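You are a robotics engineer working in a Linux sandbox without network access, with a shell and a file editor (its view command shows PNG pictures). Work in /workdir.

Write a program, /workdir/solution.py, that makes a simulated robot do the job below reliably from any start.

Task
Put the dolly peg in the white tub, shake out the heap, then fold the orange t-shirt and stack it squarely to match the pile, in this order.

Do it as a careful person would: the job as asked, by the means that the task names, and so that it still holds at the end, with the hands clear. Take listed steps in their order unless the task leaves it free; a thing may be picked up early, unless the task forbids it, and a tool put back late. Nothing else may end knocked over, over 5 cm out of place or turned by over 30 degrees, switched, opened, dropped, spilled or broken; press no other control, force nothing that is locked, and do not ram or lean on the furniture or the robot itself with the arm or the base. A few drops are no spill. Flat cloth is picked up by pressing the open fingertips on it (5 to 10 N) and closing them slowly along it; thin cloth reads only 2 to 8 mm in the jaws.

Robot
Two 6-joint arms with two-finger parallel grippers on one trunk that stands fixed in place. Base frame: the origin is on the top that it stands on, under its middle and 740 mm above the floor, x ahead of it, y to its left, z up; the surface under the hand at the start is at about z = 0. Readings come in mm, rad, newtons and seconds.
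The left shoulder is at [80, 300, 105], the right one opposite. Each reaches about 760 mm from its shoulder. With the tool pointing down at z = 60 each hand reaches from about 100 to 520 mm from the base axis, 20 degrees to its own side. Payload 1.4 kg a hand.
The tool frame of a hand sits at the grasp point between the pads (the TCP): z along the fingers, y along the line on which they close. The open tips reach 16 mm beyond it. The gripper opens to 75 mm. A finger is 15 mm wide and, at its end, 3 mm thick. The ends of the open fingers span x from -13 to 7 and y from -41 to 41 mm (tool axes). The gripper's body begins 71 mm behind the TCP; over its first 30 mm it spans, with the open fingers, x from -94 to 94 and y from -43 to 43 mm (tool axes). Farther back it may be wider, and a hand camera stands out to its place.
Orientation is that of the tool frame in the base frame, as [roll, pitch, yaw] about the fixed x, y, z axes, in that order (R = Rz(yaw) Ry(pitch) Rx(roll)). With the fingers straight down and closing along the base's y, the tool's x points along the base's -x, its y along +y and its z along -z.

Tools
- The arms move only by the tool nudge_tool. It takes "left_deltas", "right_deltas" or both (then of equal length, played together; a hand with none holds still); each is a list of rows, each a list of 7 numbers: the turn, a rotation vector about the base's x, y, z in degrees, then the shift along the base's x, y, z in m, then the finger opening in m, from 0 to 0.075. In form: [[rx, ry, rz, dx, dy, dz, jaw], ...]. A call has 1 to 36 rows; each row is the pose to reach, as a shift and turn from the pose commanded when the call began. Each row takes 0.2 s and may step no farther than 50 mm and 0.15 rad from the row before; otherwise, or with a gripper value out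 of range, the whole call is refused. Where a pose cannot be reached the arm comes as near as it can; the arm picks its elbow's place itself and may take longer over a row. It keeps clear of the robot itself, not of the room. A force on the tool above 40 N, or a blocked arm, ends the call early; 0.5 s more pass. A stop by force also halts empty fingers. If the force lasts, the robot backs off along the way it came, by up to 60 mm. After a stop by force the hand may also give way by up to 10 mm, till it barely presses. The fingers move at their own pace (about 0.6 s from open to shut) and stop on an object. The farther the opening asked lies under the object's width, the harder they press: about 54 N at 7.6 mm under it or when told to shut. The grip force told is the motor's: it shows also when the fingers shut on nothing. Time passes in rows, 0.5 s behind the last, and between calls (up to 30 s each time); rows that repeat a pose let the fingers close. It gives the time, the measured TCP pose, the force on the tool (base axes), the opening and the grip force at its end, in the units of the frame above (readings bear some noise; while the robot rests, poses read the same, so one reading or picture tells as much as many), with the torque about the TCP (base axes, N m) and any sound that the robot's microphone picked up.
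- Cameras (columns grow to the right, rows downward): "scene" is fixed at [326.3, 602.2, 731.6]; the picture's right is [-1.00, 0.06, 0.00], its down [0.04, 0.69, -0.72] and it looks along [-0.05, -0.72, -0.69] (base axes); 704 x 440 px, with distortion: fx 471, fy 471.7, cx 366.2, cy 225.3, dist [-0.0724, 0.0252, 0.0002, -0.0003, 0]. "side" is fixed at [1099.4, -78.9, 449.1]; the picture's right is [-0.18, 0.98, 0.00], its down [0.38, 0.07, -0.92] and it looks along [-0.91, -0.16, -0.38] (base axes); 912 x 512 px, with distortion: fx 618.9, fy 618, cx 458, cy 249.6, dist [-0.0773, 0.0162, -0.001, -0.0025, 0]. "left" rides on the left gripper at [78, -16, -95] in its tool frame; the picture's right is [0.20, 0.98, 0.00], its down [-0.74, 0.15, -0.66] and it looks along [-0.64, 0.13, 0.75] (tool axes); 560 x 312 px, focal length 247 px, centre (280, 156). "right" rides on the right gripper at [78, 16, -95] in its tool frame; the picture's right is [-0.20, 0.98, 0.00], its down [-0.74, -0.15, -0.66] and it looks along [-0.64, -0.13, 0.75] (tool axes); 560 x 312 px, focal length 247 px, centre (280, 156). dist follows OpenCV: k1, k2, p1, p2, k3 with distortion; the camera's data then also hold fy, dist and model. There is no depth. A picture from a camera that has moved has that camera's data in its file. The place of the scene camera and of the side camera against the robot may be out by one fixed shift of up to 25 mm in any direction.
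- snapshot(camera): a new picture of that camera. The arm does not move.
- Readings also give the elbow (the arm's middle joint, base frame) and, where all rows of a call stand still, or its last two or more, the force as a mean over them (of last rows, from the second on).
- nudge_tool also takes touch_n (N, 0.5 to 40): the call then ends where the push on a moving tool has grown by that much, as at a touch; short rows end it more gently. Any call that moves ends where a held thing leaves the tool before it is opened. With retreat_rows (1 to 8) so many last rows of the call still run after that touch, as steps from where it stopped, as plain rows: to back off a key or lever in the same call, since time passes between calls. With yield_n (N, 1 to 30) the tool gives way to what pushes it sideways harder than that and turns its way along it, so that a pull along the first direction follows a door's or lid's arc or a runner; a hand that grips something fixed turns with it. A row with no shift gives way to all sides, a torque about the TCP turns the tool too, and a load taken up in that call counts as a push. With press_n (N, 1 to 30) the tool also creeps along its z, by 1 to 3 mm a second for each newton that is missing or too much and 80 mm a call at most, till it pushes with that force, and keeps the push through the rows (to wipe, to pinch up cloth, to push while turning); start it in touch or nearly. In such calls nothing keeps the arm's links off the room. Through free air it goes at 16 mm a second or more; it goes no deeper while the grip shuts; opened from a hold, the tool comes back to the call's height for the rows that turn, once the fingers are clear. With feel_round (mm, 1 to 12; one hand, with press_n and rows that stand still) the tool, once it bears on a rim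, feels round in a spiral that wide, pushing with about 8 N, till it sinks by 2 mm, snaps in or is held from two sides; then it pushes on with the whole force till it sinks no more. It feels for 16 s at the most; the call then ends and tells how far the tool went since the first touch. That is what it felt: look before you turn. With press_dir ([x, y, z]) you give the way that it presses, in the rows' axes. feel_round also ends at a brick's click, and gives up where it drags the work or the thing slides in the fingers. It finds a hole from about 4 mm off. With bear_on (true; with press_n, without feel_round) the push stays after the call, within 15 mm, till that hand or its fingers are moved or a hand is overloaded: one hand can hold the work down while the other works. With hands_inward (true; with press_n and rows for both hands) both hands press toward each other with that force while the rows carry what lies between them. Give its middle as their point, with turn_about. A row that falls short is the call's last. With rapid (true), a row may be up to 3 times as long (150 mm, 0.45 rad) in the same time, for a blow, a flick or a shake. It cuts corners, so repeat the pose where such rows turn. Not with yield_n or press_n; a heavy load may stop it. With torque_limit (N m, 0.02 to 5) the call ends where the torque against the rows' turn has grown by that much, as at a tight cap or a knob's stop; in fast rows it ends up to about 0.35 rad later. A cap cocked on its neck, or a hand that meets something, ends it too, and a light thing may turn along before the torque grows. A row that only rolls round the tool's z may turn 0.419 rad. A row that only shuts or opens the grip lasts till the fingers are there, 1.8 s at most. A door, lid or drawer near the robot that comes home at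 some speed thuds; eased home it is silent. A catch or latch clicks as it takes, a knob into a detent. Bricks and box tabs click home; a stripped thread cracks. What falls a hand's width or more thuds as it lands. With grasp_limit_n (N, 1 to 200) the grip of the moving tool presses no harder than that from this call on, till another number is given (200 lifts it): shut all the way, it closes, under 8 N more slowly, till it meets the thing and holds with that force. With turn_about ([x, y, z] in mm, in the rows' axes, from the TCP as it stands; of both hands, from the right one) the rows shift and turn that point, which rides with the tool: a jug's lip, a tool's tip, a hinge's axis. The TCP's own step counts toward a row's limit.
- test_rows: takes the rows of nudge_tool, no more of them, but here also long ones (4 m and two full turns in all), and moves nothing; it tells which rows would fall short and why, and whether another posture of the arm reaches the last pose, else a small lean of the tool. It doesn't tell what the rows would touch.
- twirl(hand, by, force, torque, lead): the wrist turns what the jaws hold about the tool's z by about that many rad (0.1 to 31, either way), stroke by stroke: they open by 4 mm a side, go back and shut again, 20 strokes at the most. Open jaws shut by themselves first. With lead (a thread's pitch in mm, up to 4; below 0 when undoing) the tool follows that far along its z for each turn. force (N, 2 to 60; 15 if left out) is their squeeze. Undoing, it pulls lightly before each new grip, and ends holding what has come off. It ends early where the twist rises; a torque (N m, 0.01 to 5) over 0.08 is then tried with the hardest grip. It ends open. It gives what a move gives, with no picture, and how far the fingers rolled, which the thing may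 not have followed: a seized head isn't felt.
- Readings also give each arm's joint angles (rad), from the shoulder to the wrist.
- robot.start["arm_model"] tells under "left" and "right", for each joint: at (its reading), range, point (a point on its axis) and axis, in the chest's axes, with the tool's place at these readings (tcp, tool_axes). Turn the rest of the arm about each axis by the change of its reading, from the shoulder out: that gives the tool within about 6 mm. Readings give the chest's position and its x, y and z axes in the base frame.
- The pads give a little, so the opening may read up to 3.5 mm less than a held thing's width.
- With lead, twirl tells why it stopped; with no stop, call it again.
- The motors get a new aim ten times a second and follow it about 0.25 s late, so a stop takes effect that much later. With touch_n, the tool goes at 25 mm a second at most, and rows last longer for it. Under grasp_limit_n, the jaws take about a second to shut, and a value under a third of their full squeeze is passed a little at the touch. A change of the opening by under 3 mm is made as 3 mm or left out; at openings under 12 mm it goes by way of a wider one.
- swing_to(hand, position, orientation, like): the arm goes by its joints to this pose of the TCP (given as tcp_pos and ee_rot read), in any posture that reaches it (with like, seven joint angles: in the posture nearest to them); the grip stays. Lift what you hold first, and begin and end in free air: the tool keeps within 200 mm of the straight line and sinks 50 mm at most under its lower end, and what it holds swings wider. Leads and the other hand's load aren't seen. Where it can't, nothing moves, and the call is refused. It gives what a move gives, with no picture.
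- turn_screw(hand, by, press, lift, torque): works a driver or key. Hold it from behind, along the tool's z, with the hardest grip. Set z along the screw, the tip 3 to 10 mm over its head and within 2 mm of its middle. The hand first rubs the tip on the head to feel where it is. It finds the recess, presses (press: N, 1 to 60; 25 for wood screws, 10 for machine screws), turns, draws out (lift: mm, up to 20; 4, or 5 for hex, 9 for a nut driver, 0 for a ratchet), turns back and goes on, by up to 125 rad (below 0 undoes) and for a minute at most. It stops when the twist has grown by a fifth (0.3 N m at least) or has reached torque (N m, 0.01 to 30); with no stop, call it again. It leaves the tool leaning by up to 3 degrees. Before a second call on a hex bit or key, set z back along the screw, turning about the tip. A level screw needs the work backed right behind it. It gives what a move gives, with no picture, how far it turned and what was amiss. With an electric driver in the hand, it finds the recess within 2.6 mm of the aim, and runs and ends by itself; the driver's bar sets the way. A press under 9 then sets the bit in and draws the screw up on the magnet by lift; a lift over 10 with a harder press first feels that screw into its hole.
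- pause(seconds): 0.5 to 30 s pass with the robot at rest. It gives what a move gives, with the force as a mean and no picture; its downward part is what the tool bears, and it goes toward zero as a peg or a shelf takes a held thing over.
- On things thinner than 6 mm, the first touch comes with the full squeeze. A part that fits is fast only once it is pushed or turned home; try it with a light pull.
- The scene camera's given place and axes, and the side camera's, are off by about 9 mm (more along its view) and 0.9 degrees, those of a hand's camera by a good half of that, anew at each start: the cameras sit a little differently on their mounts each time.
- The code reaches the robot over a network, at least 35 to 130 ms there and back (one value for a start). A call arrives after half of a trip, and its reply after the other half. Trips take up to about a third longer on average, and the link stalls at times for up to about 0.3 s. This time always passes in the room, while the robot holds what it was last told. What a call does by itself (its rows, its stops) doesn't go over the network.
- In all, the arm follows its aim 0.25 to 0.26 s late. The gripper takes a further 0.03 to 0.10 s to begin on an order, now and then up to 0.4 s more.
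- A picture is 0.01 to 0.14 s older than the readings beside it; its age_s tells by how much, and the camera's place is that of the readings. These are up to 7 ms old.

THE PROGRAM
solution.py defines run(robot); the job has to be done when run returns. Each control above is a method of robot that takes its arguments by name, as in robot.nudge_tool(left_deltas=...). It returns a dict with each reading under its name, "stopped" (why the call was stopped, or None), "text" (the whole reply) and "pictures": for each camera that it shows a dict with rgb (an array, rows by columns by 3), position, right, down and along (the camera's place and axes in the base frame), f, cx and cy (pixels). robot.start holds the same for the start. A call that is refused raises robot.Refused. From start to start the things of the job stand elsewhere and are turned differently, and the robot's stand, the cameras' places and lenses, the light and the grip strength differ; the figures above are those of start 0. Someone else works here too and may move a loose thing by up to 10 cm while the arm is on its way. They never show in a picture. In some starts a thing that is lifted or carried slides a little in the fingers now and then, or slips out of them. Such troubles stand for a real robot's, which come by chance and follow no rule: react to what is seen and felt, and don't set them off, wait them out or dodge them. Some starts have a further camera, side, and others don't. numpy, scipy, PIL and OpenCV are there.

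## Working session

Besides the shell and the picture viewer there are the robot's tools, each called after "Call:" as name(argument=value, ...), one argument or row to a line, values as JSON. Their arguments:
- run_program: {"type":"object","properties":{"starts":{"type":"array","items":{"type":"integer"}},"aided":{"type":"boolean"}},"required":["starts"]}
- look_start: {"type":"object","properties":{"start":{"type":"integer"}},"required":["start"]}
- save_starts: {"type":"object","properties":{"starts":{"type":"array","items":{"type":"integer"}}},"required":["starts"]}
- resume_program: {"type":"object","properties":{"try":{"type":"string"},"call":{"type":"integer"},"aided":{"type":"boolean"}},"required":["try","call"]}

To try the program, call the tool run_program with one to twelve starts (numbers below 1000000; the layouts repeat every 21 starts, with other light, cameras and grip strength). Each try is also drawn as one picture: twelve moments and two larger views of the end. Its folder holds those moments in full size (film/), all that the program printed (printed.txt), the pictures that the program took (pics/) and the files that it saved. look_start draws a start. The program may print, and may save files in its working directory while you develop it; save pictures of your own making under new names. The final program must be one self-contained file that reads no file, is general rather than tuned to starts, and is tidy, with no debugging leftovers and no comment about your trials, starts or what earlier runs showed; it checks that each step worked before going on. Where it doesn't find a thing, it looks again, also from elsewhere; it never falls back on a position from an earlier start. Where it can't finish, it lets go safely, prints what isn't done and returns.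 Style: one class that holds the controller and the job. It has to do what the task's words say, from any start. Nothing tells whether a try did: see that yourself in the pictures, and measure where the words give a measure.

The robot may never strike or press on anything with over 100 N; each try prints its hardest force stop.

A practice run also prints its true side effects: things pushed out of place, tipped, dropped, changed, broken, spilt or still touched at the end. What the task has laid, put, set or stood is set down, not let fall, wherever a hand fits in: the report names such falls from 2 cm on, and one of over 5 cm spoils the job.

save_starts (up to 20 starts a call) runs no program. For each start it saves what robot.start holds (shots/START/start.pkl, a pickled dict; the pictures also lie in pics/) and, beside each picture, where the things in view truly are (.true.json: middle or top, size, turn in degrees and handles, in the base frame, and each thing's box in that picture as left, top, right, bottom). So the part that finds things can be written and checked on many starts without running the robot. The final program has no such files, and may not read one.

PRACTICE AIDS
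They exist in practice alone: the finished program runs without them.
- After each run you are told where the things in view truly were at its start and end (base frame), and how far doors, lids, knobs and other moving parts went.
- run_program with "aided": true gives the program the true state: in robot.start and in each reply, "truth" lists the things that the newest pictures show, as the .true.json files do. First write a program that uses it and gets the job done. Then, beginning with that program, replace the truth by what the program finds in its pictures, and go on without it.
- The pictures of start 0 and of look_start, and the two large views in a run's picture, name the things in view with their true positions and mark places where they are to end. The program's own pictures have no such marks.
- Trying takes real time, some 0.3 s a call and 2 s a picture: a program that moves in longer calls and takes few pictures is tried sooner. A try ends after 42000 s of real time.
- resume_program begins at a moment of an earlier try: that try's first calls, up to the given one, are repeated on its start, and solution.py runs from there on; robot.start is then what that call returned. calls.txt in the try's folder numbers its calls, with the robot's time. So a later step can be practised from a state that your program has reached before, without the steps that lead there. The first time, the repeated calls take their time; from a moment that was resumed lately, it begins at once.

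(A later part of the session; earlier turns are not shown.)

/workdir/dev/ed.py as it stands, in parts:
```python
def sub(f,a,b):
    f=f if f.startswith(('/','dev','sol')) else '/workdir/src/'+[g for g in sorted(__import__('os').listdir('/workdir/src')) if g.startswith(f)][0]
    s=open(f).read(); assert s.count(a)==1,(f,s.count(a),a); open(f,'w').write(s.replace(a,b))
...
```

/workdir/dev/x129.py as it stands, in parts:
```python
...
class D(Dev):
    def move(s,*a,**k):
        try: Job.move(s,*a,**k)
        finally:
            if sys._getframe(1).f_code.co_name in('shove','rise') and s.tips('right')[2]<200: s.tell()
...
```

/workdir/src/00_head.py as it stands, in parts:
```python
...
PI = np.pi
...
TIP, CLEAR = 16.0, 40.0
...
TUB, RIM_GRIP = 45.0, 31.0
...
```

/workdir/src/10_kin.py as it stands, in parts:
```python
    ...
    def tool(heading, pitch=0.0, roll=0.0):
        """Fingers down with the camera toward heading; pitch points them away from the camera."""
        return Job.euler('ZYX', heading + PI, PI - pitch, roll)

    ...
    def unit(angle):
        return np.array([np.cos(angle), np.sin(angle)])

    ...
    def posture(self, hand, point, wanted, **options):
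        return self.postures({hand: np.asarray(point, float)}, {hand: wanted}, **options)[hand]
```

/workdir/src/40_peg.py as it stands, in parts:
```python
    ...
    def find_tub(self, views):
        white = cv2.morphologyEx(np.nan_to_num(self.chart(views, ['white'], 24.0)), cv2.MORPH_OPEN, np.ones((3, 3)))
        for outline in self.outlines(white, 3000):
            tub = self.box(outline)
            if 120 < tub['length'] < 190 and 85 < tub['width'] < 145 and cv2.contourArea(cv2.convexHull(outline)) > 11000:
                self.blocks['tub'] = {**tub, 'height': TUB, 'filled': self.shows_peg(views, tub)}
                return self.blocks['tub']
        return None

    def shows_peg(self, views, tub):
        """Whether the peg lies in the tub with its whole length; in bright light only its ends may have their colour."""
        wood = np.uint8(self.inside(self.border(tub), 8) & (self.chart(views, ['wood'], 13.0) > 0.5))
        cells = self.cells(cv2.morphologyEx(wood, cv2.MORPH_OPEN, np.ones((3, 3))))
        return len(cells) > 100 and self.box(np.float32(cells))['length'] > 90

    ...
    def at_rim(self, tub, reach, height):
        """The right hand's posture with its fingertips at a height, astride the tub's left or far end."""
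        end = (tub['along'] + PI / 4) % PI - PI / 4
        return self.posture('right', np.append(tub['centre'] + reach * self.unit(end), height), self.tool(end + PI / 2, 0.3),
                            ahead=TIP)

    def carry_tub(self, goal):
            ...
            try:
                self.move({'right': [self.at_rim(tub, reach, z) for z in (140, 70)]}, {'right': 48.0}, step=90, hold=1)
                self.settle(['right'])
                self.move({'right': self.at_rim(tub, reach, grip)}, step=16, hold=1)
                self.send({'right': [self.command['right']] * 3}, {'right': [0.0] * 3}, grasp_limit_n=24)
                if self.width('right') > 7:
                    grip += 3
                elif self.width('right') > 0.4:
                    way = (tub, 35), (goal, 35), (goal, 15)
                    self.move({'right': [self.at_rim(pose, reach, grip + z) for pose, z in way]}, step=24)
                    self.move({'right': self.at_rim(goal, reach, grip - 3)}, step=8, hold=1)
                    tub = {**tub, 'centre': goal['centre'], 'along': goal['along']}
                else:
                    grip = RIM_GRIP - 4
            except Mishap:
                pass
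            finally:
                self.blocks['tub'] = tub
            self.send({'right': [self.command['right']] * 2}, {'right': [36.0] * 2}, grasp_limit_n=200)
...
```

```bash
cd /workdir && d=$(ls -d runs/064*); cut -c1-260 $d/log.txt | head -120; cat dev/base.py
```

```text
[1] swing_to time_s: 581.4 left_tcp_pos: [233.7, 374.2, 339.0] left_ee_rot: [-3.126, 0.812, -2.71] left_contact_force: [1.1, -0.8, -0.1] left_wrist_torque: [0.02, 0.03, 0.03] left_grip_width: 0.0 left_gripper_forc
[2] swing_to time_s: 582.2 left_tcp_pos: [233.7, 374.2, 339.0] left_ee_rot: [-3.126, 0.812, -2.71] left_contact_force: [0.0, -0.5, 0.7] left_wrist_torque: [0.04, -0.02, 0.01] left_grip_width: 0.0 left_gripper_forc
CARRY 0 31.0
[3] send<travel t=584/3  |r (329,-423,206) e(1,0,-1) F(-2,3,-2) w=0.0
SEEN (225,-346) 0 (160,110)
[5] send<carry_tub t=586/5  |r (298,-342,84) e(-3,-1,-1) F(1,0,1) w=48.2
   TIPS (298,-347,69) axes z [-0.   -0.29 -0.96] y [ 1.    0.   -0.01] grip 0.0 dolly peg (252,-349,13) -93 white tub (241,-350,23) -91
[8] send<settle t=586/6  |r (303,-344,84) e(2,-2,-1) F(-3,0,-1) w=48.2
   TIPS (304,-349,69) axes z [ 0.01 -0.3  -0.95] y [ 1.   -0.01  0.01] grip 0.0 dolly peg (252,-349,13) -93 white tub (241,-350,23) -91
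[11] send<carry_tub t=588/9  |r (302,-343,45) e(1,-2,-2) F(0,-1,2) w=48.2
   TIPS (302,-348,29) axes z [ 0.   -0.3  -0.95] y [ 1.   -0.01  0.  ] grip 0.1 dolly peg (252,-349,13) -93 white tub (241,-350,23) -91
[14] send<carry_tub t=592/14  |r (302,-343,43) e(1,-2,-3) F(0,-1,4) w=2.9
   TIPS (302,-348,28) axes z [ 0.   -0.3  -0.95] y [ 1.   -0.    0.01] grip 23.2 dolly peg (253,-349,13) -93 white tub (242,-350,23) -91
[17] send<carry_tub t=596/22  |r (526,-191,62) e(-5,3,1) F(1,0,0) w=2.9
   TIPS (531,-190,47) axes z [ 0.28  0.01 -0.96] y [-0.    1.    0.01] grip 22.3 dolly peg (543,-251,29) -2 white tub (544,-261,38) 0
[20] send<carry_tub t=598/26  |r (530,-189,44) e(-1,5,1) F(4,1,3) w=2.9
   TIPS (534,-189,29) axes z [ 0.29  0.02 -0.96] y [-0.01  1.    0.01] grip 23.2 dolly peg (545,-250,13) -3 white tub (546,-261,23) 0
[23] send<carry_tub t=599/28  |r (532,-188,44) e(1,6,1) F(3,0,2) w=35.6
   TIPS (537,-188,29) axes z [ 0.3   0.02 -0.95] y [-0.01  1.    0.01] grip 0.2 dolly peg (545,-250,13) -3 white tub (546,-261,23) 0
[26] send<rise t=601/30  |r (538,-189,170) e(7,5,0) F(0,1,-1) w=35.6
[27] send<travel t=603/32  |r (583,-317,205) e(5,-4,-8) F(7,-2,4) w=0.0
[29] send<travel t=605/34  |r (450,-247,196) e(-2,0,-6) F(2,-1,0) w=0.0
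DONE {'centre': array([ 537.98, -254.76]), 'length': 158.84860229492188, 'width': 116.69705963134766, 'along': np.float64(1.550799049643655), 'height': 45.0, 'filled': True}
CARRY 1 31.0
[31] send<travel t=607/36  |r (579,-294,215) e(-3,3,2) F(-6,1,-3) w=0.0
[33] send<travel t=609/38  |r (447,-234,197) e(-6,0,-4) F(5,0,2) w=0.0
SEEN (536,-256) 90 (158,114)
[35] send<carry_tub t=612/41  |r (531,-179,96) e(-1,2,10) F(2,1,2) w=47.9
   TIPS (535,-179,80) axes z [ 0.31  0.   -0.95] y [-0.01  1.   -0.  ] grip 0.1 dolly peg (545,-250,13) -3 white tub (546,-261,23) 0
[38] send<settle t=613/42  |r (533,-181,85) e(2,0,0) F(1,1,1) w=47.9
   TIPS (538,-181,70) axes z [ 0.31 -0.   -0.95] y [ 0.  1. -0.] grip 0.0 dolly peg (545,-250,13) -3 white tub (546,-261,23) 0
[41] send<carry_tub t=614/45  |r (526,-184,42) e(-6,-3,-4) F(6,3,3) w=47.9
   TIPS (530,-184,27) axes z [ 0.27 -0.01 -0.96] y [ 0.01  1.   -0.01] grip 0.1 dolly peg (545,-250,13) -3 white tub (546,-261,23) 0
[44] send<carry_tub t=618/51  |r (531,-188,43) e(0,-7,-3) F(5,0,0) w=2.9
   TIPS (536,-188,28) axes z [ 0.3  -0.03 -0.95] y [ 0.02  1.   -0.02] grip 22.6 dolly peg (544,-248,14) -5 white tub (545,-258,24) -1
[47] send<carry_tub t=622/59  |r (299,-341,57) e(-1,2,-4) F(0,1,0) w=2.9
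   TIPS (299,-346,42) axes z [-0.01 -0.29 -0.96] y [ 1.    0.   -0.01] grip 23.0 dolly peg (254,-346,27) -94 white tub (244,-348,36) -90
[50] send<carry_tub t=624/62  |r (303,-344,42) e(3,0,-1) F(1,1,4) w=2.9
   TIPS (303,-348,27) axes z [ 0.01 -0.3  -0.95] y [ 1.   -0.01  0.01] grip 23.1 dolly peg (254,-347,13) -95 white tub (243,-348,23) -91
[53] send<carry_tub t=625/65  |r (312,-343,43) e(12,0,-1) F(2,2,4) w=35.6
   TIPS (313,-348,28) axes z [ 0.04 -0.3  -0.95] y [ 1.   -0.01  0.05] grip 0.1 dolly peg (253,-347,13) -95 white tub (243,-348,23) -91
[56] send<rise t=626/67  |r (307,-345,171) e(7,-2,1) F(0,1,-1) w=35.6
[57] send<travel t=628/69  |r (329,-426,207) e(1,-3,0) F(-2,3,-2) w=0.0
DONE {'centre': array([ 226., -345.]), 'length': 157.99996948242188, 'width': 111.99998474121094, 'along': np.float64(0.0), 'height': 45.0, 'filled': True}
CARRY 2 31.0
[59] send<travel t=630/70  |r (333,-420,207) e(3,-2,1) F(-1,0,0) w=0.0
SEEN (226,-345) 0 (158,112)
[61] send<carry_tub t=632/73  |r (298,-340,80) e(-3,1,-5) F(0,0,2) w=48.2
   TIPS (297,-344,65) axes z [-0.02 -0.28 -0.96] y [ 1.   -0.   -0.02] grip 0.1 dolly peg (253,-347,13) -95 white tub (243,-348,23) -91
[64] send<settle t=633/74  |r (298,-341,82) e(-3,0,-4) F(0,-1,-2) w=48.2
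   TIPS (298,-345,66) axes z [-0.01 -0.29 -0.96] y [ 1.   -0.   -0.01] grip 0.1 dolly peg (253,-347,13) -95 white tub (243,-348,23) -91
[67] send<carry_tub t=634/76  |r (301,-341,44) e(0,-1,-2) F(-1,-1,0) w=48.2
   TIPS (301,-346,29) axes z [ 0.01 -0.3  -0.95] y [ 1.   -0.    0.01] grip 0.0 dolly peg (253,-347,13) -95 white tub (243,-348,23) -91
[70] send<carry_tub t=638/81  |r (302,-341,43) e(1,-1,-4) F(1,0,3) w=2.9
   TIPS (302,-346,27) axes z [ 0.   -0.3  -0.95] y [ 1. -0.  0.] grip 23.1 dolly peg (252,-347,13) -95 white tub (242,-348,23) -91
[73] send<carry_tub t=641/86 stopped in row 6 (right hand): the held thing left the tool; the commanded pose is now the measured one |r (360,-317,97) e(0,0,0) F(0,-1,0) w=0.0
     > stopped in row 6 (right hand): the held thing left the tool; the commanded pose is now the measured one
   TIPS (362,-321,82) axes z [ 0.08 -0.24 -0.97] y [ 0.93  0.36 -0.02] grip 14.0 dolly peg (281,-346,13) -91 white tub (274,-348,23) -86
[76] send<carry_tub t=642/88  |r (360,-317,97) e(0,-1,0) F(0,0,-1) w=36.0
   TIPS (361,-321,82) axes z [ 0.08 -0.24 -0.97] y [ 0.93  0.36 -0.02] grip 0.0 dolly peg (281,-346,13) -91 white tub (274,-348,23) -86
[79] send<rise t=643/90  |r (364,-318,171) e(4,-1,1) F(-4,0,-2) w=36.0
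[80] swing_to time_s: 644.1 left_tcp_pos: [233.7, 374.4, 339.0] left_ee_rot: [-3.126, 0.811, -2.709] left_contact_force: [0.1, 0.1, -0.1] left_wrist_torque: [0.0, -0.01, 0.0] left_grip_width: 0.0 left_gripper_force
[81] send<travel t=646/92  |r (331,-421,203) e(1,-4,-3) F(3,-3,2) w=0.0
SEEN (259,-346) 4 (159,115)
[83] send<carry_tub t=648/94  |r (336,-334,82) e(2,2,-4) F(1,0,2) w=48.2
   TIPS (336,-338,66) axes z [ 0.01 -0.29 -0.96] y [ 1.    0.07 -0.02] grip 0.1 dolly peg (281,-346,13) -91 white tub (274,-348,23) -86
[86] send<settle t=649/96  |r (338,-337,81) e(4,-1,-4) F(5,0,1) w=48.2
   TIPS (338,-342,66) axes z [ 0.01 -0.3  -0.95] y [ 1.    0.06 -0.  ] grip 0.1 dolly peg (281,-346,13) -91 white tub (274,-348,23) -86
[89] send<carry_tub t=650/98  |r (336,-338,45) e(3,-2,-1) F(0,0,1) w=48.2
   TIPS (337,-342,30) axes z [ 0.02 -0.3  -0.95] y [1.   0.06 0.01] grip 0.0 dolly peg (281,-346,13) -91 white tub (274,-348,23) -86
[92] send<carry_tub t=654/103  |r (337,-338,44) e(3,-2,-2) F(0,0,4) w=2.9
   TIPS (337,-343,29) axes z [ 0.02 -0.3  -0.95] y [1.   0.06 0.  ] grip 22.5 dolly peg (284,-346,13) -91 white tub (277,-348,23) -86
[95] send<carry_tub t=657/109 stopped in row 6 (right hand): the held thing left the tool; the commanded pose is now the measured one |r (411,-296,97) e(0,0,0) F(0,0,0) w=0.0
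     > stopped in row 6 (right hand): the held thing left the tool; the commanded pose is now the measured one
   TIPS (413,-300,82) axes z [ 0.12 -0.21 -0.97] y [ 0.83  0.55 -0.01] grip 12.1 dolly peg (331,-338,13) -81 white tub (326,-340,23) -77
[98] send<carry_tub t=658/110  |r (411,-296,97) e(0,0,0) F(0,-1,0) w=36.0
   TIPS (413,-300,82) axes z [ 0.12 -0.21 -0.97] y [ 0.83  0.55 -0.01] grip 0.1 dolly peg (331,-338,13) -81 white tub (326,-340,23) -77
[101] send<rise t=660/112  |r (418,-296,174) e(6,0,4) F(-4,0,-1) w=36.0
[102] swing_to time_s: 660.4 left_tcp_pos: [233.7, 374.5, 339.1] left_ee_rot: [-3.126, 0.811, -2.709] left_contact_force: [-0.4, 0.4, 0.3] left_wrist_torque: [0.03, 0.01, 0.02] left_grip_width: 0.0 left_gripper_forc
[103] send<travel t=662/114  |r (354,-408,207) e(2,-3,1) F(2,-3,2) w=0.0
[105] send<travel t=664/116  |r (383,-380,209) e(1,1,0) F(0,1,0) w=0.0
[107] send<travel t=666/118  |r (264,-281,173) e(-3,1,0) F(2,-2,2) w=0.0
SEEN (315,-340) 13 (159,116)
[109] send<carry_tub t=668/120  |r (389,-317,88) e(1,2,2) F(1,0,1) w=47.9
   TIPS (390,-322,72) axes z [ 0.06 -0.29 -0.96] y [ 0.97  0.23 -0.01] grip 0.1 dolly peg (331,-338,13) -81 white tub (326,-340,23) -77
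[112] send<carry_tub t=670/122  |r (391,-317,49) e(3,2,3) F(0,0,2) w=47.9
   TIPS (393,-321,34) axes z [ 0.08 -0.29 -0.95] y [0.97 0.23 0.01] grip 0.0 dolly peg (331,-338,13) -81 white tub (326,-340,23) -77
[115] send<carry_tub t=673/127  |r (390,-318,46) e(2,1,-1) F(-1,-1,2) w=2.9
   TIPS (391,-322,30) axes z [ 0.07 -0.3  -0.95] y [ 0.97  0.23 -0.  ] grip 23.8 dolly peg (338,-336,13) -82 white tub (333,-339,23) -77
[118] send<carry_tub t=677/132  |r (527,-191,66) e(-5,4,4) F(0,0,-1) w=2.9
   TIPS (531,-191,50) axes z [ 0.29  0.01 -0.96] y [0.   1.   0.01] grip 23.1 dolly peg (541,-256,31) -5 white tub (542,-262,41) 0
[121] send<carry_tub t=678/136  |r (528,-191,47) e(-3,3,4) F(4,1,4) w=2.9
   TIPS (533,-191,32) axes z [ 0.29  0.01 -0.96] y [-0.01  1.    0.01] grip 22.6 dolly peg (540,-257,13) -5 white tub (542,-262,23) 0
[124] send<carry_tub t=680/138  |r (532,-190,46) e(1,4,3) F(4,1,1) w=35.6
   TIPS (537,-190,31) axes z [ 0.31  0.02 -0.95] y [-0.02  1.    0.01] grip 0.1 dolly peg (540,-257,13) -5 white tub (542,-262,23) 0
[127] send<rise t=681/140  |r (535,-189,172) e(4,5,2) F(0,0,0) w=35.6
[128] send<travel t=684/142  |r (582,-315,207) e(3,-2,-7) F(6,-2,3) w=0.0
[130] send<travel t=685/144  |r (450,-243,195) e(-2,4,-6) F(4,-3,2) w=0.0
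DONE {'centre': array([ 533., -257.]), 'length': 155.99996948242188, 'width': 115.99998474121094, 'along': np.float64(1.5707963267948966), 'height': 45.0, 'filled': True}
CARRY 3 26.0
[132] send<travel t=687/146  |r (577,-296,216) e(0,2,3) F(-6,1,-3) w=0.0
[134] send<travel t=689/147  |r (445,-236,195) e(-4,0,-7) F(3,-2,1) w=0.0
SEEN (532,-256) 90 (158,114)
[136] send<carry_tub t=692/150  |r (524,-182,79) e(-3,-1,-7) F(7,2,2) w=47.9
   TIPS (528,-182,63) axes z [ 0.27  0.01 -0.96] y [0.01 1.   0.02] grip 0.1 dolly peg (540,-257,13) -5 white tub (542,-262,23) 0
[139] send<settle t=693/152  |r (529,-183,80) e(1,-2,-6) F(2,0,-2) w=47.9
   TIPS (533,-183,64) axes z [ 0.3  -0.   -0.96] y [-0.01  1.   -0.01] grip 0.0 dolly peg (540,-257,13) -5 white tub (542,-262,23) 0
[142] send<carry_tub t=695/154  |r (524,-183,42) e(-4,-2,1) F(6,2,4) w=47.9
   TIPS (528,-183,27) axes z [ 0.28 -0.01 -0.96] y [-0.01  1.   -0.01] grip 0.1 dolly peg (540,-257,13) -5 white tub (542,-262,23) 0
[145] send<carry_tub t=699/159  |r (529,-185,42) e(2,-4,1) F(6,2,4) w=2.9
   TIPS (534,-185,27) axes z [ 0.31 -0.02 -0.95] y [-0.01  1.   -0.02] grip 22.4 dolly peg (541,-252,14) -6 white tub (543,-257,24) 0
[148] send<carry_tub t=703/166  |r (297,-342,55) e(-3,2,-2) F(1,0,0) w=2.9
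   TIPS (297,-346,39) axes z [-0.01 -0.29 -0.96] y [ 1.   -0.   -0.01] grip 22.4 dolly peg (246,-343,24) -96 white tub (241,-345,34) -90
[151] send<carry_tub t=705/169  |r (302,-344,42) e(2,-1,4) F(1,2,7) w=2.9
   TIPS (302,-349,27) axes z [ 0.01 -0.3  -0.95] y [ 1.   -0.01  0.01] grip 22.8 dolly peg (247,-344,13) -97 white tub (242,-346,23) -91
[154] send<carry_tub t=706/171  |r (306,-345,39) e(6,-1,1) F(1,1,3) w=35.6
   TIPS (306,-349,24) axes z [ 0.02 -0.3  -0.95] y [ 1.   -0.01  0.03] grip 0.0 dolly peg (238,-345,13) -96 white tub (242,-345,23) -91
[157] send<rise t=707/173  |r (310,-345,172) e(10,-2,2) F(0,0,-1) w=35.6
[158] send<travel t=709/174  |r (329,-425,205) e(0,-3,-2) F(-2,3,-3) w=0.0
DONE {'centre': array([ 225., -343.]), 'length': 160.0, 'width': 116.0, 'along': np.float64(0.0), 'height': 45.0, 'filled': True}
"""development wrapper: builds Job from src/, logs, stores state for resuming"""
import sys,glob,os,time,pickle,copy
sys.path.insert(0,'/workdir/dev')
SRC=''.join(open(f).read() for f in sorted(glob.glob('/workdir/src/*.py')))
exec(compile(SRC,'job','exec'))
np.set_printoptions(precision=2,suppress=True,linewidth=200)
def I(v): return '('+','.join(str(int(round(float(a)))) for a in v)+')'
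def V(*a): return np.array(a,float)
def startno(): return int(os.getcwd().split('start')[-1].split('_')[0])
def P(f): return pickle.load(open(f,'rb'))
class Tap:
    """counts and logs the robot's calls"""
    def __init__(s,robot,job): s.r=robot; s.job=job; s.start=robot.start; s.Refused=robot.Refused
    def __getattr__(s,name):
        def call(**kw):
            j=s.job; r=getattr(s.r,name)(**kw); j.n+=1; j.truth=r.get('truth') or j.truth
            if name!='nudge_tool': j.store()
            if name=='snapshot':
                c=kw['camera']; pic=dict(r['pictures'][c]); cv2.imwrite(f'p{j.n:03d}_{c}.png',pic['rgb'][...,::-1])
                pic.update(balance=j.balance.get(c),arms=[j.balls(h,j.joints(h)) for h in HANDS],cam=c,truth=r.get('truth'),error=copy.deepcopy(j.error),reading={h:j.reading(h) for h in HANDS},jaw={h:j.width(h) for h in HANDS}); pickle.dump(pic,open(f'p{j.n:03d}_{c}.pkl','wb'))
            elif name!='nudge_tool': j.log(f'[{j.n}] {name}',r['text'][:200].replace('\n',' '))
            return r
        return call
class Dev(Job):
    SKIP=('robot','state','out','t0','hist','truth')
    def __init__(s,robot,resume=None):
        s.n=0; s.truth=robot.start.get('truth'); s.t0=time.time(); s.out=open('log.txt','w',buffering=1); s.hist={}; s.fresh=False
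        Job.__init__(s,Tap(robot,s))
        if resume:
            s.__dict__.update(P(f'/workdir/runs/{resume[0]}/st{resume[1]:03d}.pkl'))
            s.n=resume[1]
    def store(s):
        d={k:v for k,v in s.__dict__.items() if k not in s.SKIP and k!='SKIP'}; pickle.dump(d,open(f'st{s.n:03d}.pkl','wb'))
    def log(s,*a): print(*a,file=s.out)
    def send(s,commands,jaws,**o):
        try: Job.send(s,commands,jaws,**o)
        finally: s.note(commands); s.store()
    def note(s,commands):
        r=s.state; f=sys._getframe(2); names=[]
        while f and len(names)<2:
            if f.f_code.co_name not in('move','<dictcomp>','run','g','carry'): names.append(f.f_code.co_name)
            if f.f_code.co_name=='run': break
            f=f.f_back
        txt=f"[{s.n}] {'<'.join(names)} t={r['time_s']:.0f}/{time.time()-s.t0:.0f} {r['stopped'] or ''}"
        for h in commands: txt+=f" |{h[0]} {I(Job.tips(s,h) if 'shove' in names or 'drag' in names else s.place(h))} e{I(s.place(h)-s.aim(h)[0])} F{I(r[h+'_contact_force'])} w={r[h+'_grip_width']}"
        s.log(txt)
        for l in r['text'].split('\n'):
            if not l.startswith(('left_','right_','time_s','chest','left joints','right joints')): s.log('     >',l)
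        with open('dyn.pkl','ab') as o: pickle.dump((s.n,{h:(s.command[h],s.reading(h),r[h+'_contact_force'],r[h+'_wrist_torque'],s.lead[h]) for h in commands}),o)
    def refind(s,h,spot,z):
        t=spot['tip'].copy()
        try: Job.refind(s,h,spot,z)
        finally: s.log('    refind',h,I(t),I(spot['tip']-t))
    def tell(s,what=''):
        T={}
        for c in ('scene','side'):
            s.snap(c); T.update({t['name']:t for t in s.truth or []})
        s.log('TRUE',what,*[f"{n.split()[1]} {I(t['centre'][:2])} {t['yaw']:.0f}" for n,t in T.items() if n.startswith(('folded','white tub'))],*[f"orange {' '.join(map(I,t['corners']))} neck {I(t['neck'])} own {' '.join(map(I,t['own_corners']))} top {t['top_z']}" for n,t in T.items() if n.startswith('orange')])
    def put_down(s): s.log('MISHAP',sys.exc_info()[1]); print(s.n,sys.exc_info()[1]); Job.put_down(s)
    def watch(s,*names):
        for name in names:
            def g(*a,name=name,f=getattr(s,name),**k):
                try: return f(*a,**k)
                finally: s.log('    after',name); s.snap('scene'); s.shirt()
            setattr(s,name,g); s.SKIP=s.SKIP+(name,)
    def snap(s,*cams):
        for c in cams:
            try: s.robot.snapshot(camera=c)
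            except s.robot.Refused: pass
    def shirt(s):
        for t in (s.truth or []):
            if t['name'].startswith('orange'): s.log('    own',*map(I,t['own_corners']),'neck',I(t['neck']),'open',t['lies_open'],'top',t['top_z'],'box',*map(I,t['corners'])); return t
def offline(run,call=None):
    j=Job.__new__(Job); f=sorted(glob.glob(f'/workdir/runs/{run}/st*.pkl'))[-1] if call is None else f'/workdir/runs/{run}/st{call:03d}.pkl'
    j.__dict__.update(P(f)); j.log=print; return j
def asview(f):
    p=P(f); h=p['cam']; return {'hand':h,'rgb':cv2.GaussianBlur(p['rgb'].astype(np.float32),(0,0),0.7)*np.float32(p.get('balance',1)),'reading':p['reading'][h],'shut':p['jaw'][h]<1,'truth':p['truth'],'arms':p.get('arms',[])}
def variant():
    """takes the next entry of /workdir/queue.txt"""
    import fcntl
    with open('/workdir/queue.txt','r+') as f:
        fcntl.flock(f,fcntl.LOCK_EX); l=f.read().strip().split('\n'); f.seek(0); f.truncate(); f.write('\n'.join(l[1:])+'\n')
    print(l[0]); return eval('dict('+l[0]+')')
```

```bash
cd /workdir && cut -c1-220 runs/064_start143/log.txt | sed -n '121,175p' | grep -v TIPS; cat dev/ed.py; python3 - <<'E'
import sys; sys.path.insert(0,'dev')
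from ed import *
sub('40',"""                self.blocks['tub'] = {**tub, 'height': TUB, 'filled': self.shows_peg(views, tub)}
""","""                tub['along'] = (tub['along'] + PI / 4) % PI - PI / 4
                self.blocks['tub'] = {**tub, 'height': TUB, 'filled': self.shows_peg(views, tub)}
""")
sub('40',"""        end = (tub['along'] + PI / 4) % PI - PI / 4
        return self.posture('right', np.append(tub['centre'] + reach * self.unit(end), height), self.tool(end + PI / 2, 0.3),
                            ahead=TIP)
""","""        point = np.append(tub['centre'] + reach * self.unit(tub['along']), height)
        return self.posture('right', point, self.tool(tub['along'] + PI / 2, 0.3), ahead=TIP)
""")
sub('40',"""                    way = (tub, 35), (goal, 35), (goal, 15)
                    self.move({'right': [self.at_rim(pose, reach, grip + z) for pose, z in way]}, step=24)
""","""                    poses = [{key: tub[key] + part * (goal[key] - tub[key]) for key in ('centre', 'along')}
                             for part in np.linspace(0, 1, 4)]
                    way = [self.at_rim(pose, reach, grip + 30) for pose in poses]
                    self.move({'right': way + [self.at_rim(goal, reach, grip + 15)]}, step=24)
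""")
E
sed -n '100,142p' src/40_peg.py; cat src/10_kin.py | sed -n '1,140p'
```

```text
CARRY 4 26.0
[160] send<travel t=711/175  |r (333,-416,205) e(2,-1,-1) F(0,0,-2) w=0.0
SEEN (225,-343) 0 (160,116)
[162] send<carry_tub t=712/177  |r (298,-338,81) e(-3,0,-4) F(0,0,1) w=47.5
[165] send<settle t=713/178  |r (300,-339,84) e(-1,-1,-1) F(0,1,-2) w=47.5
[168] send<carry_tub t=715/180  |r (299,-340,41) e(-2,-2,0) F(-1,0,6) w=47.5
[171] send<carry_tub t=719/185  |r (303,-340,39) e(2,-1,-3) F(0,-2,4) w=2.9
[174] send<carry_tub t=723/191  |r (527,-190,59) e(-4,4,3) F(0,0,0) w=2.9
[177] send<carry_tub t=725/194  |r (528,-189,40) e(-3,5,2) F(2,1,2) w=2.9
[180] send<carry_tub t=726/196  |r (529,-189,40) e(-2,5,1) F(-2,-1,1) w=35.6
[183] send<rise t=728/198  |r (536,-188,169) e(4,6,-1) F(1,0,-2) w=35.6
[184] send<travel t=730/199  |r (579,-317,204) e(0,-4,-9) F(5,-2,2) w=0.0
[186] send<travel t=732/201  |r (452,-246,195) e(0,0,-6) F(4,-3,0) w=0.0
DONE {'centre': array([ 535., -256.]), 'length': 158.0, 'width': 116.0, 'along': np.float64(1.5707963267948966), 'height': 45.0, 'filled': True}
def sub(f,a,b):
    f=f if f.startswith(('/','dev','sol')) else '/workdir/src/'+[g for g in sorted(__import__('os').listdir('/workdir/src')) if g.startswith(f)][0]
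    s=open(f).read(); assert s.count(a)==1,(f,s.count(a),a); open(f,'w').write(s.replace(a,b))
def method(f,name,text):
    """replaces (or appends) a method"""
    import re,os
    f='/workdir/src/'+[g for g in sorted(os.listdir('/workdir/src')) if g.startswith(f)][0]
    s=open(f).read(); m=re.search(r'(    @staticmethod\n)?    def '+name+r'\(.*?(?=\n    (def |@|# -)|\Z)',s,re.S)
    text=text.strip('\n')+'\n' if text else ''
    s=s[:m.start()]+text+s[m.end()+(0 if text else 1):] if m else s+'\n'+text
    open(f,'w').write(s)
            raise RuntimeError('the peg did not get into the tub')
        self.homes['tub'] = tub

    def at_rim(self, tub, reach, height):
        """The right hand's posture with its fingertips at a height, astride the tub's left or far end."""
        point = np.append(tub['centre'] + reach * self.unit(tub['along']), height)
        return self.posture('right', point, self.tool(tub['along'] + PI / 2, 0.3), ahead=TIP)

    def carry_tub(self, goal):
        """Lifts the tub by its rim and sets it down at the pose of a goal; grips higher where the peg gets into the jaws."""
        grip = RIM_GRIP
        for _ in range(6):
            tub = self.search('tub', self.find_tub, self.blocks['tub']['centre'])
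            if np.linalg.norm(tub['centre'] - goal['centre']) < 25 and abs(np.sin(tub['along'] - goal['along'])) < 0.3:
                return
            reach = tub['length'] / 2 - 4
            del self.blocks['tub']
            try:
                self.move({'right': [self.at_rim(tub, reach, z) for z in (140, 70)]}, {'right': 48.0}, step=90, hold=1)
                self.settle(['right'])
                self.move({'right': self.at_rim(tub, reach, grip)}, step=16, hold=1)
                self.send({'right': [self.command['right']] * 3}, {'right': [0.0] * 3}, grasp_limit_n=24)
                if self.width('right') > 7:
                    grip += 3
                elif self.width('right') > 0.4:
                    poses = [{key: tub[key] + part * (goal[key] - tub[key]) for key in ('centre', 'along')}
                             for part in np.linspace(0, 1, 4)]
                    way = [self.at_rim(pose, reach, grip + 30) for pose in poses]
                    self.move({'right': way + [self.at_rim(goal, reach, grip + 15)]}, step=24)
                    self.move({'right': self.at_rim(goal, reach, grip - 3)}, step=8, hold=1)
                    tub = {**tub, 'centre': goal['centre'], 'along': goal['along']}
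                else:
                    grip = RIM_GRIP - 4
            except Mishap:
                pass
            finally:
                self.blocks['tub'] = tub
            self.send({'right': [self.command['right']] * 2}, {'right': [36.0] * 2}, grasp_limit_n=200)
            self.withdraw()
        raise RuntimeError('the tub could not be moved')

    # ---- Kinematics ----

    @staticmethod
    def forward(hand, q):
        """Tool position and axes for joint angles (any number of sets)."""
        s, q = SIDE[hand], np.asarray(q, float)
        yaw, fore, lean = -s * q[..., 0], q[..., 1] + q[..., 2] - BEND, q[..., 1:4].sum(-1)
        r = SHOULDER_R + UPPER_ARM * np.sin(q[..., 1]) + FOREARM * np.sin(fore) + WRIST * np.sin(lean)
        z = SHOULDER_Z + UPPER_ARM * np.cos(q[..., 1]) + FOREARM * np.cos(fore) + WRIST * np.cos(lean)
        axes = Job.euler('ZYX', yaw, lean, s * (PI / 2 - q[..., 4])) @ Job.euler('ZYX', -s * q[..., 5], 0, 0)
        wrist = np.stack([BASE_X + r * np.cos(yaw), s * BASE_Y + r * np.sin(yaw), z], -1)
        return wrist + axes @ [HAND_OFFSET, 0, HAND], axes

    @staticmethod
    def inverse(hand, point, axes):
        """Joint angles for tool poses, and how far each stays from the limits."""
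        s = SIDE[hand]
        w = point - axes @ [HAND_OFFSET, 0, HAND] - [BASE_X, s * BASE_Y, SHOULDER_Z]
        yaw = np.arctan2(w[..., 1], w[..., 0])
        cos, sin = np.cos(yaw)[..., None], np.sin(yaw)[..., None]
        ahead = cos * axes[..., 0, :] + sin * axes[..., 1, :]
        across = cos * axes[..., 1, :] - sin * axes[..., 0, :]
        lean = (np.arctan2(ahead[..., 2], axes[..., 2, 2]) + PI / 4) % (2 * PI) - PI / 4
        r = np.hypot(w[..., 0], w[..., 1]) - SHOULDER_R - WRIST * np.sin(lean)
        z = w[..., 2] - WRIST * np.cos(lean)
        stretch = (r * r + z * z - UPPER_ARM ** 2 - FOREARM ** 2) / (2 * UPPER_ARM * FOREARM)
        elbow = np.arccos(np.clip(stretch, -1, 1))
        shoulder = np.arctan2(r, z) - np.arctan2(FOREARM * np.sin(elbow), UPPER_ARM + FOREARM * np.cos(elbow))
        q = np.stack([-s * yaw, shoulder, elbow + BEND, lean - shoulder - elbow - BEND,
                      PI / 2 + s * np.arcsin(np.clip(across[..., 2], -1, 1)),
                      -s * np.arctan2(across[..., 0], across[..., 1])], -1)
        bent = np.where(stretch > 1, 10 * (1 - stretch), elbow) - 0.2
        return q, np.minimum(np.minimum(q - LOW, HIGH - q).min(-1), bent)

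    @staticmethod
    def euler(order, *angles):
        angles = np.stack(np.broadcast_arrays(*angles), -1)
        return Rotation.from_euler(order, angles.reshape(-1, 3)).as_matrix().reshape(angles.shape + (3,))

    @staticmethod
    def tool(heading, pitch=0.0, roll=0.0):
        """Fingers down with the camera toward heading; pitch points them away from the camera."""
        return Job.euler('ZYX', heading + PI, PI - pitch, roll)

    @staticmethod
    def unit(angle):
        return np.array([np.cos(angle), np.sin(angle)])

    @staticmethod
    def heading(vector):
        return np.arctan2(vector[1], vector[0])

    @staticmethod
    def wrap(angle):
        return (angle + PI) % (2 * PI) - PI

    def balls(self, hand, q):
        """Centres of the balls that fill an arm."""
        s, q = SIDE[hand], np.asarray(q, float)
        point, axes = self.forward(hand, q)
        links = [self.euler('ZYX', -s * q[..., 0], lean, 0)
                 for lean in (q[..., 1:4].sum(-1), q[..., 1] + q[..., 2] - BEND, q[..., 1])]
        wrist = point - axes @ [HAND_OFFSET, 0, HAND]
        fourth = wrist - WRIST * links[0][..., 2]
        shoulder = fourth - FOREARM * links[1][..., 2] - UPPER_ARM * links[2][..., 2]
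        return np.concatenate([origin[..., None, :] + (part[:, :3] * [1, s, 1]) @ np.swapaxes(frame, -1, -2)
                               for part, origin, frame in zip(BALLS, (point, wrist, fourth, shoulder), (axes, *links))], -2)

    @staticmethod
    def gap(first, second, first_radii=RADII, second_radii=RADII):
        apart = np.linalg.norm(first[..., :, None, :] - second[..., None, :, :], axis=-1)
        return (apart - first_radii[:, None] - second_radii).min((-1, -2))

    def headroom(self, balls, radii):
        """The least distance of sets of balls from the things that stand on the table."""
        least = np.full(balls.shape[:-2], 100.0)
        for block in self.blocks.values():
            inside = (balls - np.append(block['centre'], 0)) @ self.euler('ZYX', block['along'], 0, 0)
            beyond = abs(inside) - [block['length'] / 2, block['width'] / 2, block['height']]
            apart = np.linalg.norm(np.maximum(beyond, 0), axis=-1) + np.minimum(beyond.max(-1), 0)
            least = np.minimum(least, (apart - radii).min(-1))
        return least

    def level(self, spot):
        """The height of what stands at a spot or close to it."""
        return 100 - self.headroom(np.append(spot, 100)[None], 0.0)

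    def room(self, q):
        """The distance between the arms in postures; an arm that is not given stays at its goal."""
        return self.gap(*(self.balls(h, q.get(h, self.goal[h])) for h in HANDS))

    def crowding(self, q):
        """By how much postures come too near to the robot itself and to the things on the table."""
        balls = {h: self.balls(h, q[h]) for h in q}
        short = sum(np.maximum(-self.gap(b[..., :13, :], b[..., -3:, :], PADDED, RADII[-3:]), 0)
                    + np.maximum(20 - self.gap(b[..., :13, :], MAST[:, :3], RADII[:13], MAST[:, 3]), 0)
                    + np.maximum(12 - self.headroom(b[..., 1:13, :], RADII[1:13]), 0) for b in balls.values())
        both = [balls[h] if h in q else self.balls(h, self.goal[h]) for h in HANDS]
        return short + np.maximum(CLEAR - self.gap(*both), 0)

    def postures(self, points, wanted, near=None, level=False, floor=10.0, ahead=0.0):
        """Joint angles that bring hands to points, clear of each other, with tools nearest to the wanted axes.

        With near, they keep close to those angles; with level, the two fingertips of a hand are equally high;
        with ahead, the points lie that far beyond the grasp points.
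        """
        rng = np.random.default_rng(0)

        def rate(hand, axes):
            point = points[hand] - ahead * axes[..., 2]
            q, margin = self.inverse(hand, point, axes)
            cost = ((axes - wanted[hand]) ** 2).sum((1, 2)) + 100 * np.maximum(0.12 - margin, 0)
            cost += 0.3 * np.maximum(floor - (point[:, 2:] + axes[:, 2] @ BODY.T).min(1), 0)
            cost += 150 * level * axes[:, 2, 1] ** 2
            return q, cost if near is None else cost + 0.2 * ((q - near[hand]) ** 2).sum(1)

        best = {}
        for hand in points:
            tries = np.concatenate([wanted[hand][None], Rotation.random(3000, random_state=1).as_matrix()])
            best[hand] = tries[np.argsort(rate(hand, tries)[1])[:4]]
        for spread in (0.35, 0.25, 0.15, 0.1, 0.05, 0.03, 0.015):
            tries, q, cost = {}, {}, 0
            for hand in points:
                turns = rng.normal(0, spread, (4, 150, 3)) * (rng.random((4, 150, 1)) < 0.75)
                turns[:, 0] = 0
                tries[hand] = Rotation.from_rotvec(turns.reshape(-1, 3)).as_matrix() @ np.repeat(best[hand], 150, 0)
                q[hand], own = rate(hand, tries[hand])
                cost = cost + own
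            order = np.argsort(cost + 0.06 * self.crowding(q))
            best = {h: tries[h][order[:4]] for h in points}
        for hand in points:
            if self.inverse(hand, points[hand] - ahead * best[hand][0][:, 2], best[hand][0])[1] < 0:
                raise Mishap(f'the {hand} hand does not reach {np.round(points[hand])}')
        return {h: q[h][order[0]] for h in points}

    def posture(self, hand, point, wanted, **options):
        return self.postures({hand: np.asarray(point, float)}, {hand: wanted}, **options)[hand]
```

```bash
cd /workdir && sed -i '/if k==3: base.RIM_GRIP/d' dev/x143.py && cp dev/x143.py solution.py
```

```text
(no output)
```

Call:
resume_program(
  try="062_start143",
  call=399,
  aided=true,
)

```text
start 143: the program ran to its end; ended at 699 s after 139 calls; force stops 0; side effects: none; picture: runs/065_start143/film.png
truly, at the start (base frame, mm): dolly peg middle [458.0, -271.0, 9.0], turned 7.0 degrees; dolly tub top [545.0, -275.0, 4.0], turned 1.0 degrees; orange t-shirt middle [236.0, -197.0, 32.0], its own corners (two of the hem, then the upper outer ends) [[240.0, -276.0, 1.0], [231.0, -204.0, 1.0], [334.0, -148.0, 1.0], [159.0, -252.0, 1.0]], the middle of its top edge [258.0, -113.0, 5.0], 21% lying open; white tub middle [545.0, -275.0, 23.0], turned 1.0 degrees; folded blue t-shirt middle [748.0, -221.0, 31.0], turned 20.0 degrees; folded white t-shirt middle [753.0, -218.0, 10.0], turned 17.0 degrees
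truly, at the end (base frame, mm): dolly peg middle [547.0, -255.0, 13.0], turned -7.0 degrees; dolly tub top [547.0, -264.0, 4.0], turned 0.0 degrees; orange t-shirt middle [750.0, -227.0, 54.0], its own corners (two of the hem, then the upper outer ends) [[709.0, -117.0, 43.0], [753.0, -131.0, 43.0], [727.0, -251.0, 48.0], [781.0, -170.0, 52.0]], the middle of its top edge [721.0, -126.0, 57.0], 28% lying open; white tub middle [547.0, -264.0, 23.0], turned 0.0 degrees; folded blue t-shirt middle [747.0, -214.0, 31.0], turned 11.0 degrees; folded white t-shirt middle [749.0, -211.0, 10.0], turned 8.0 degrees
```

```bash
cd /workdir && cat src/*.py > solution.py && cut -c1-200 runs/065_start143/log.txt | grep -E "CARRY|carry_tub|stopped|DONE|SEEN|TIPS" | sed -e 's/axes z.*grip/grip/' | head -120; awk 'length>128' solution.py | head; python3 -m pyflakes solution.py 2>&1 | head
```

```text
CARRY 0 31.0
SEEN (224,-346) 0 (158,110)
[5] send<carry_tub t=586/5  |r (296,-342,85) e(-3,-1,-1) F(2,0,2) w=48.2
   TIPS (296,-347,69) grip 0.1 dolly peg (252,-349,13) -93 white tub (241,-350,23) -91
   TIPS (304,-348,70) grip 0.0 dolly peg (252,-349,13) -93 white tub (241,-350,23) -91
[11] send<carry_tub t=588/10  |r (300,-343,45) e(1,-2,-1) F(-1,-1,2) w=48.2
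   TIPS (301,-348,30) grip 0.0 dolly peg (252,-349,13) -93 white tub (241,-350,23) -91
[14] send<carry_tub t=592/15  |r (301,-343,44) e(2,-2,-3) F(2,-1,5) w=2.9
   TIPS (301,-348,28) grip 23.0 dolly peg (252,-349,13) -93 white tub (241,-350,23) -91
[17] send<carry_tub t=596/23  |r (528,-193,62) e(-4,2,0) F(2,0,-1) w=2.9
   TIPS (532,-193,46) grip 22.7 dolly peg (545,-254,30) -3 white tub (546,-264,39) 0
[20] send<carry_tub t=598/27  |r (530,-192,45) e(-1,3,1) F(3,1,2) w=2.9
   TIPS (535,-192,29) grip 23.3 dolly peg (546,-253,13) -2 white tub (547,-264,23) 0
[23] send<carry_tub t=599/29  |r (532,-192,45) e(1,3,1) F(2,0,2) w=35.6
   TIPS (537,-191,29) grip 0.2 dolly peg (546,-253,13) -2 white tub (547,-263,23) 0
DONE {'centre': array([ 539., -258.]), 'length': 158.0, 'width': 116.0, 'along': np.float64(1.5707963267948966), 'height': 45.0, 'filled': True}
CARRY 1 31.0
SEEN (538,-259) 90 (156,114)
[35] send<carry_tub t=612/41  |r (530,-183,92) e(-3,2,6) F(-2,0,1) w=47.9
   TIPS (535,-183,76) grip 0.1 dolly peg (546,-253,13) -2 white tub (547,-263,23) 0
   TIPS (540,-184,67) grip 0.0 dolly peg (546,-253,13) -2 white tub (547,-263,23) 0
[41] send<carry_tub t=614/44  |r (529,-186,43) e(-5,-1,-4) F(6,3,3) w=47.9
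   TIPS (533,-187,27) grip 0.1 dolly peg (546,-253,13) -2 white tub (547,-263,23) 0
[44] send<carry_tub t=618/49  |r (534,-189,44) e(1,-4,-2) F(5,0,-1) w=2.9
   TIPS (539,-189,29) grip 22.9 dolly peg (546,-251,15) -4 white tub (547,-261,24) 0
[47] send<carry_tub t=623/56  |r (299,-342,57) e(0,1,-4) F(0,0,0) w=2.9
   TIPS (299,-347,42) grip 23.3 dolly peg (253,-345,21) -94 white tub (243,-345,31) -90
[50] send<carry_tub t=624/59  |r (302,-343,47) e(3,0,4) F(1,2,11) w=2.9
   TIPS (302,-348,32) grip 23.3 dolly peg (253,-345,13) -94 white tub (242,-345,23) -90
[53] send<carry_tub t=626/61  |r (304,-344,43) e(5,-1,0) F(1,2,5) w=35.6
   TIPS (304,-349,28) grip 0.1 dolly peg (253,-345,13) -94 white tub (242,-345,23) -90
DONE {'centre': array([ 225., -344.]), 'length': 160.0, 'width': 114.0, 'along': np.float64(0.0), 'height': 45.0, 'filled': True}
CARRY 2 31.0
SEEN (225,-343) 0 (160,116)
[61] send<carry_tub t=632/68  |r (298,-338,80) e(-3,0,-5) F(0,0,2) w=48.2
   TIPS (297,-343,65) grip 0.1 dolly peg (253,-345,13) -94 white tub (242,-345,23) -90
   TIPS (297,-344,66) grip 0.1 dolly peg (253,-345,13) -94 white tub (242,-345,23) -90
[67] send<carry_tub t=635/72  |r (302,-339,45) e(1,-1,-1) F(0,0,2) w=48.2
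   TIPS (302,-344,30) grip 0.1 dolly peg (253,-345,13) -94 white tub (242,-345,23) -90
[70] send<carry_tub t=639/76  |r (302,-340,43) e(1,-1,-3) F(1,-2,4) w=2.9
   TIPS (302,-345,28) grip 22.9 dolly peg (252,-345,13) -94 white tub (242,-345,23) -91
[73] send<carry_tub t=643/84  |r (526,-193,65) e(-5,1,4) F(1,1,0) w=2.9
   TIPS (531,-192,50) grip 22.7 dolly peg (542,-253,32) -4 white tub (543,-264,42) 0
[76] send<carry_tub t=645/87  |r (530,-192,46) e(-2,2,3) F(1,0,1) w=2.9
   TIPS (535,-192,31) grip 22.6 dolly peg (545,-253,15) -3 white tub (546,-263,25) 0
[79] send<carry_tub t=647/89  |r (531,-191,46) e(0,3,2) F(2,1,2) w=35.6
   TIPS (536,-191,30) grip 0.0 dolly peg (545,-253,13) -3 white tub (546,-263,23) 0
DONE {'centre': array([ 538., -259.]), 'length': 160.0, 'width': 118.0, 'along': np.float64(1.5707963267948966), 'height': 45.0, 'filled': True}
CARRY 3 31.0
SEEN (536,-258) 90 (158,114)
[91] send<carry_tub t=659/99  |r (532,-182,84) e(1,1,-2) F(5,2,2) w=47.9
   TIPS (537,-182,68) grip 0.1 dolly peg (545,-253,13) -3 white tub (546,-263,23) 0
[94] send<carry_tub t=661/102  |r (525,-184,41) e(-7,-1,-5) F(6,2,3) w=47.9
   TIPS (529,-184,26) grip 0.0 dolly peg (545,-253,13) -3 white tub (546,-263,23) 0
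[97] send<carry_tub t=665/107  |r (530,-186,43) e(-1,-3,-4) F(2,0,1) w=2.9
   TIPS (535,-186,27) grip 23.1 dolly peg (545,-247,15) -5 white tub (546,-257,24) 0
[100] send<carry_tub t=670/114  |r (299,-343,57) e(-1,0,-4) F(1,0,0) w=2.9
   TIPS (298,-348,42) grip 22.7 dolly peg (253,-349,29) -95 white tub (243,-350,37) -90
[103] send<carry_tub t=671/118  |r (302,-344,42) e(2,-1,-1) F(0,0,3) w=2.9
   TIPS (302,-349,27) grip 23.3 dolly peg (253,-349,14) -96 white tub (243,-350,23) -90
[106] send<carry_tub t=672/120  |r (307,-345,42) e(7,-2,-1) F(1,1,5) w=35.6
   TIPS (307,-350,27) grip 0.1 dolly peg (252,-349,13) -96 white tub (243,-350,23) -90
DONE {'centre': array([ 226., -346.]), 'length': 158.0, 'width': 110.0, 'along': np.float64(0.0), 'height': 45.0, 'filled': True}
CARRY 4 31.0
SEEN (226,-346) 0 (158,110)
[114] send<carry_tub t=679/128  |r (297,-340,85) e(-4,1,0) F(1,0,2) w=48.2
   TIPS (297,-345,70) grip 0.1 dolly peg (252,-349,13) -96 white tub (243,-350,23) -90
   TIPS (304,-346,70) grip 0.1 dolly peg (252,-349,13) -96 white tub (243,-350,23) -90
[120] send<carry_tub t=682/132  |r (301,-341,48) e(0,0,2) F(0,0,2) w=48.2
   TIPS (301,-346,33) grip 0.1 dolly peg (252,-349,13) -96 white tub (243,-350,23) -90
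[123] send<carry_tub t=685/137  |r (302,-341,48) e(1,0,1) F(0,-2,2) w=2.9
   TIPS (302,-346,32) grip 22.3 dolly peg (251,-349,13) -96 white tub (242,-350,23) -90
[126] send<carry_tub t=689/146  |r (529,-194,66) e(-2,1,5) F(2,1,2) w=2.5
   TIPS (534,-193,51) grip 21.2 dolly peg (546,-255,15) -6 white tub (547,-264,25) 0
[129] send<carry_tub t=691/149  |r (530,-192,59) e(-1,3,15) F(4,1,9) w=2.5
   TIPS (535,-192,43) grip 20.8 dolly peg (547,-255,13) -7 white tub (547,-264,23) 0
[132] send<carry_tub t=693/153  |r (529,-193,59) e(-2,2,16) F(-2,0,0) w=36.4
   TIPS (534,-193,44) grip 0.1 dolly peg (547,-255,13) -7 white tub (547,-264,23) 0
DONE {'centre': array([ 539., -258.]), 'length': 157.99996948242188, 'width': 115.99998474121094, 'along': np.float64(1.5707963267948966), 'height': 45.0, 'filled': True}
python3.13: No module named pyflakes
```

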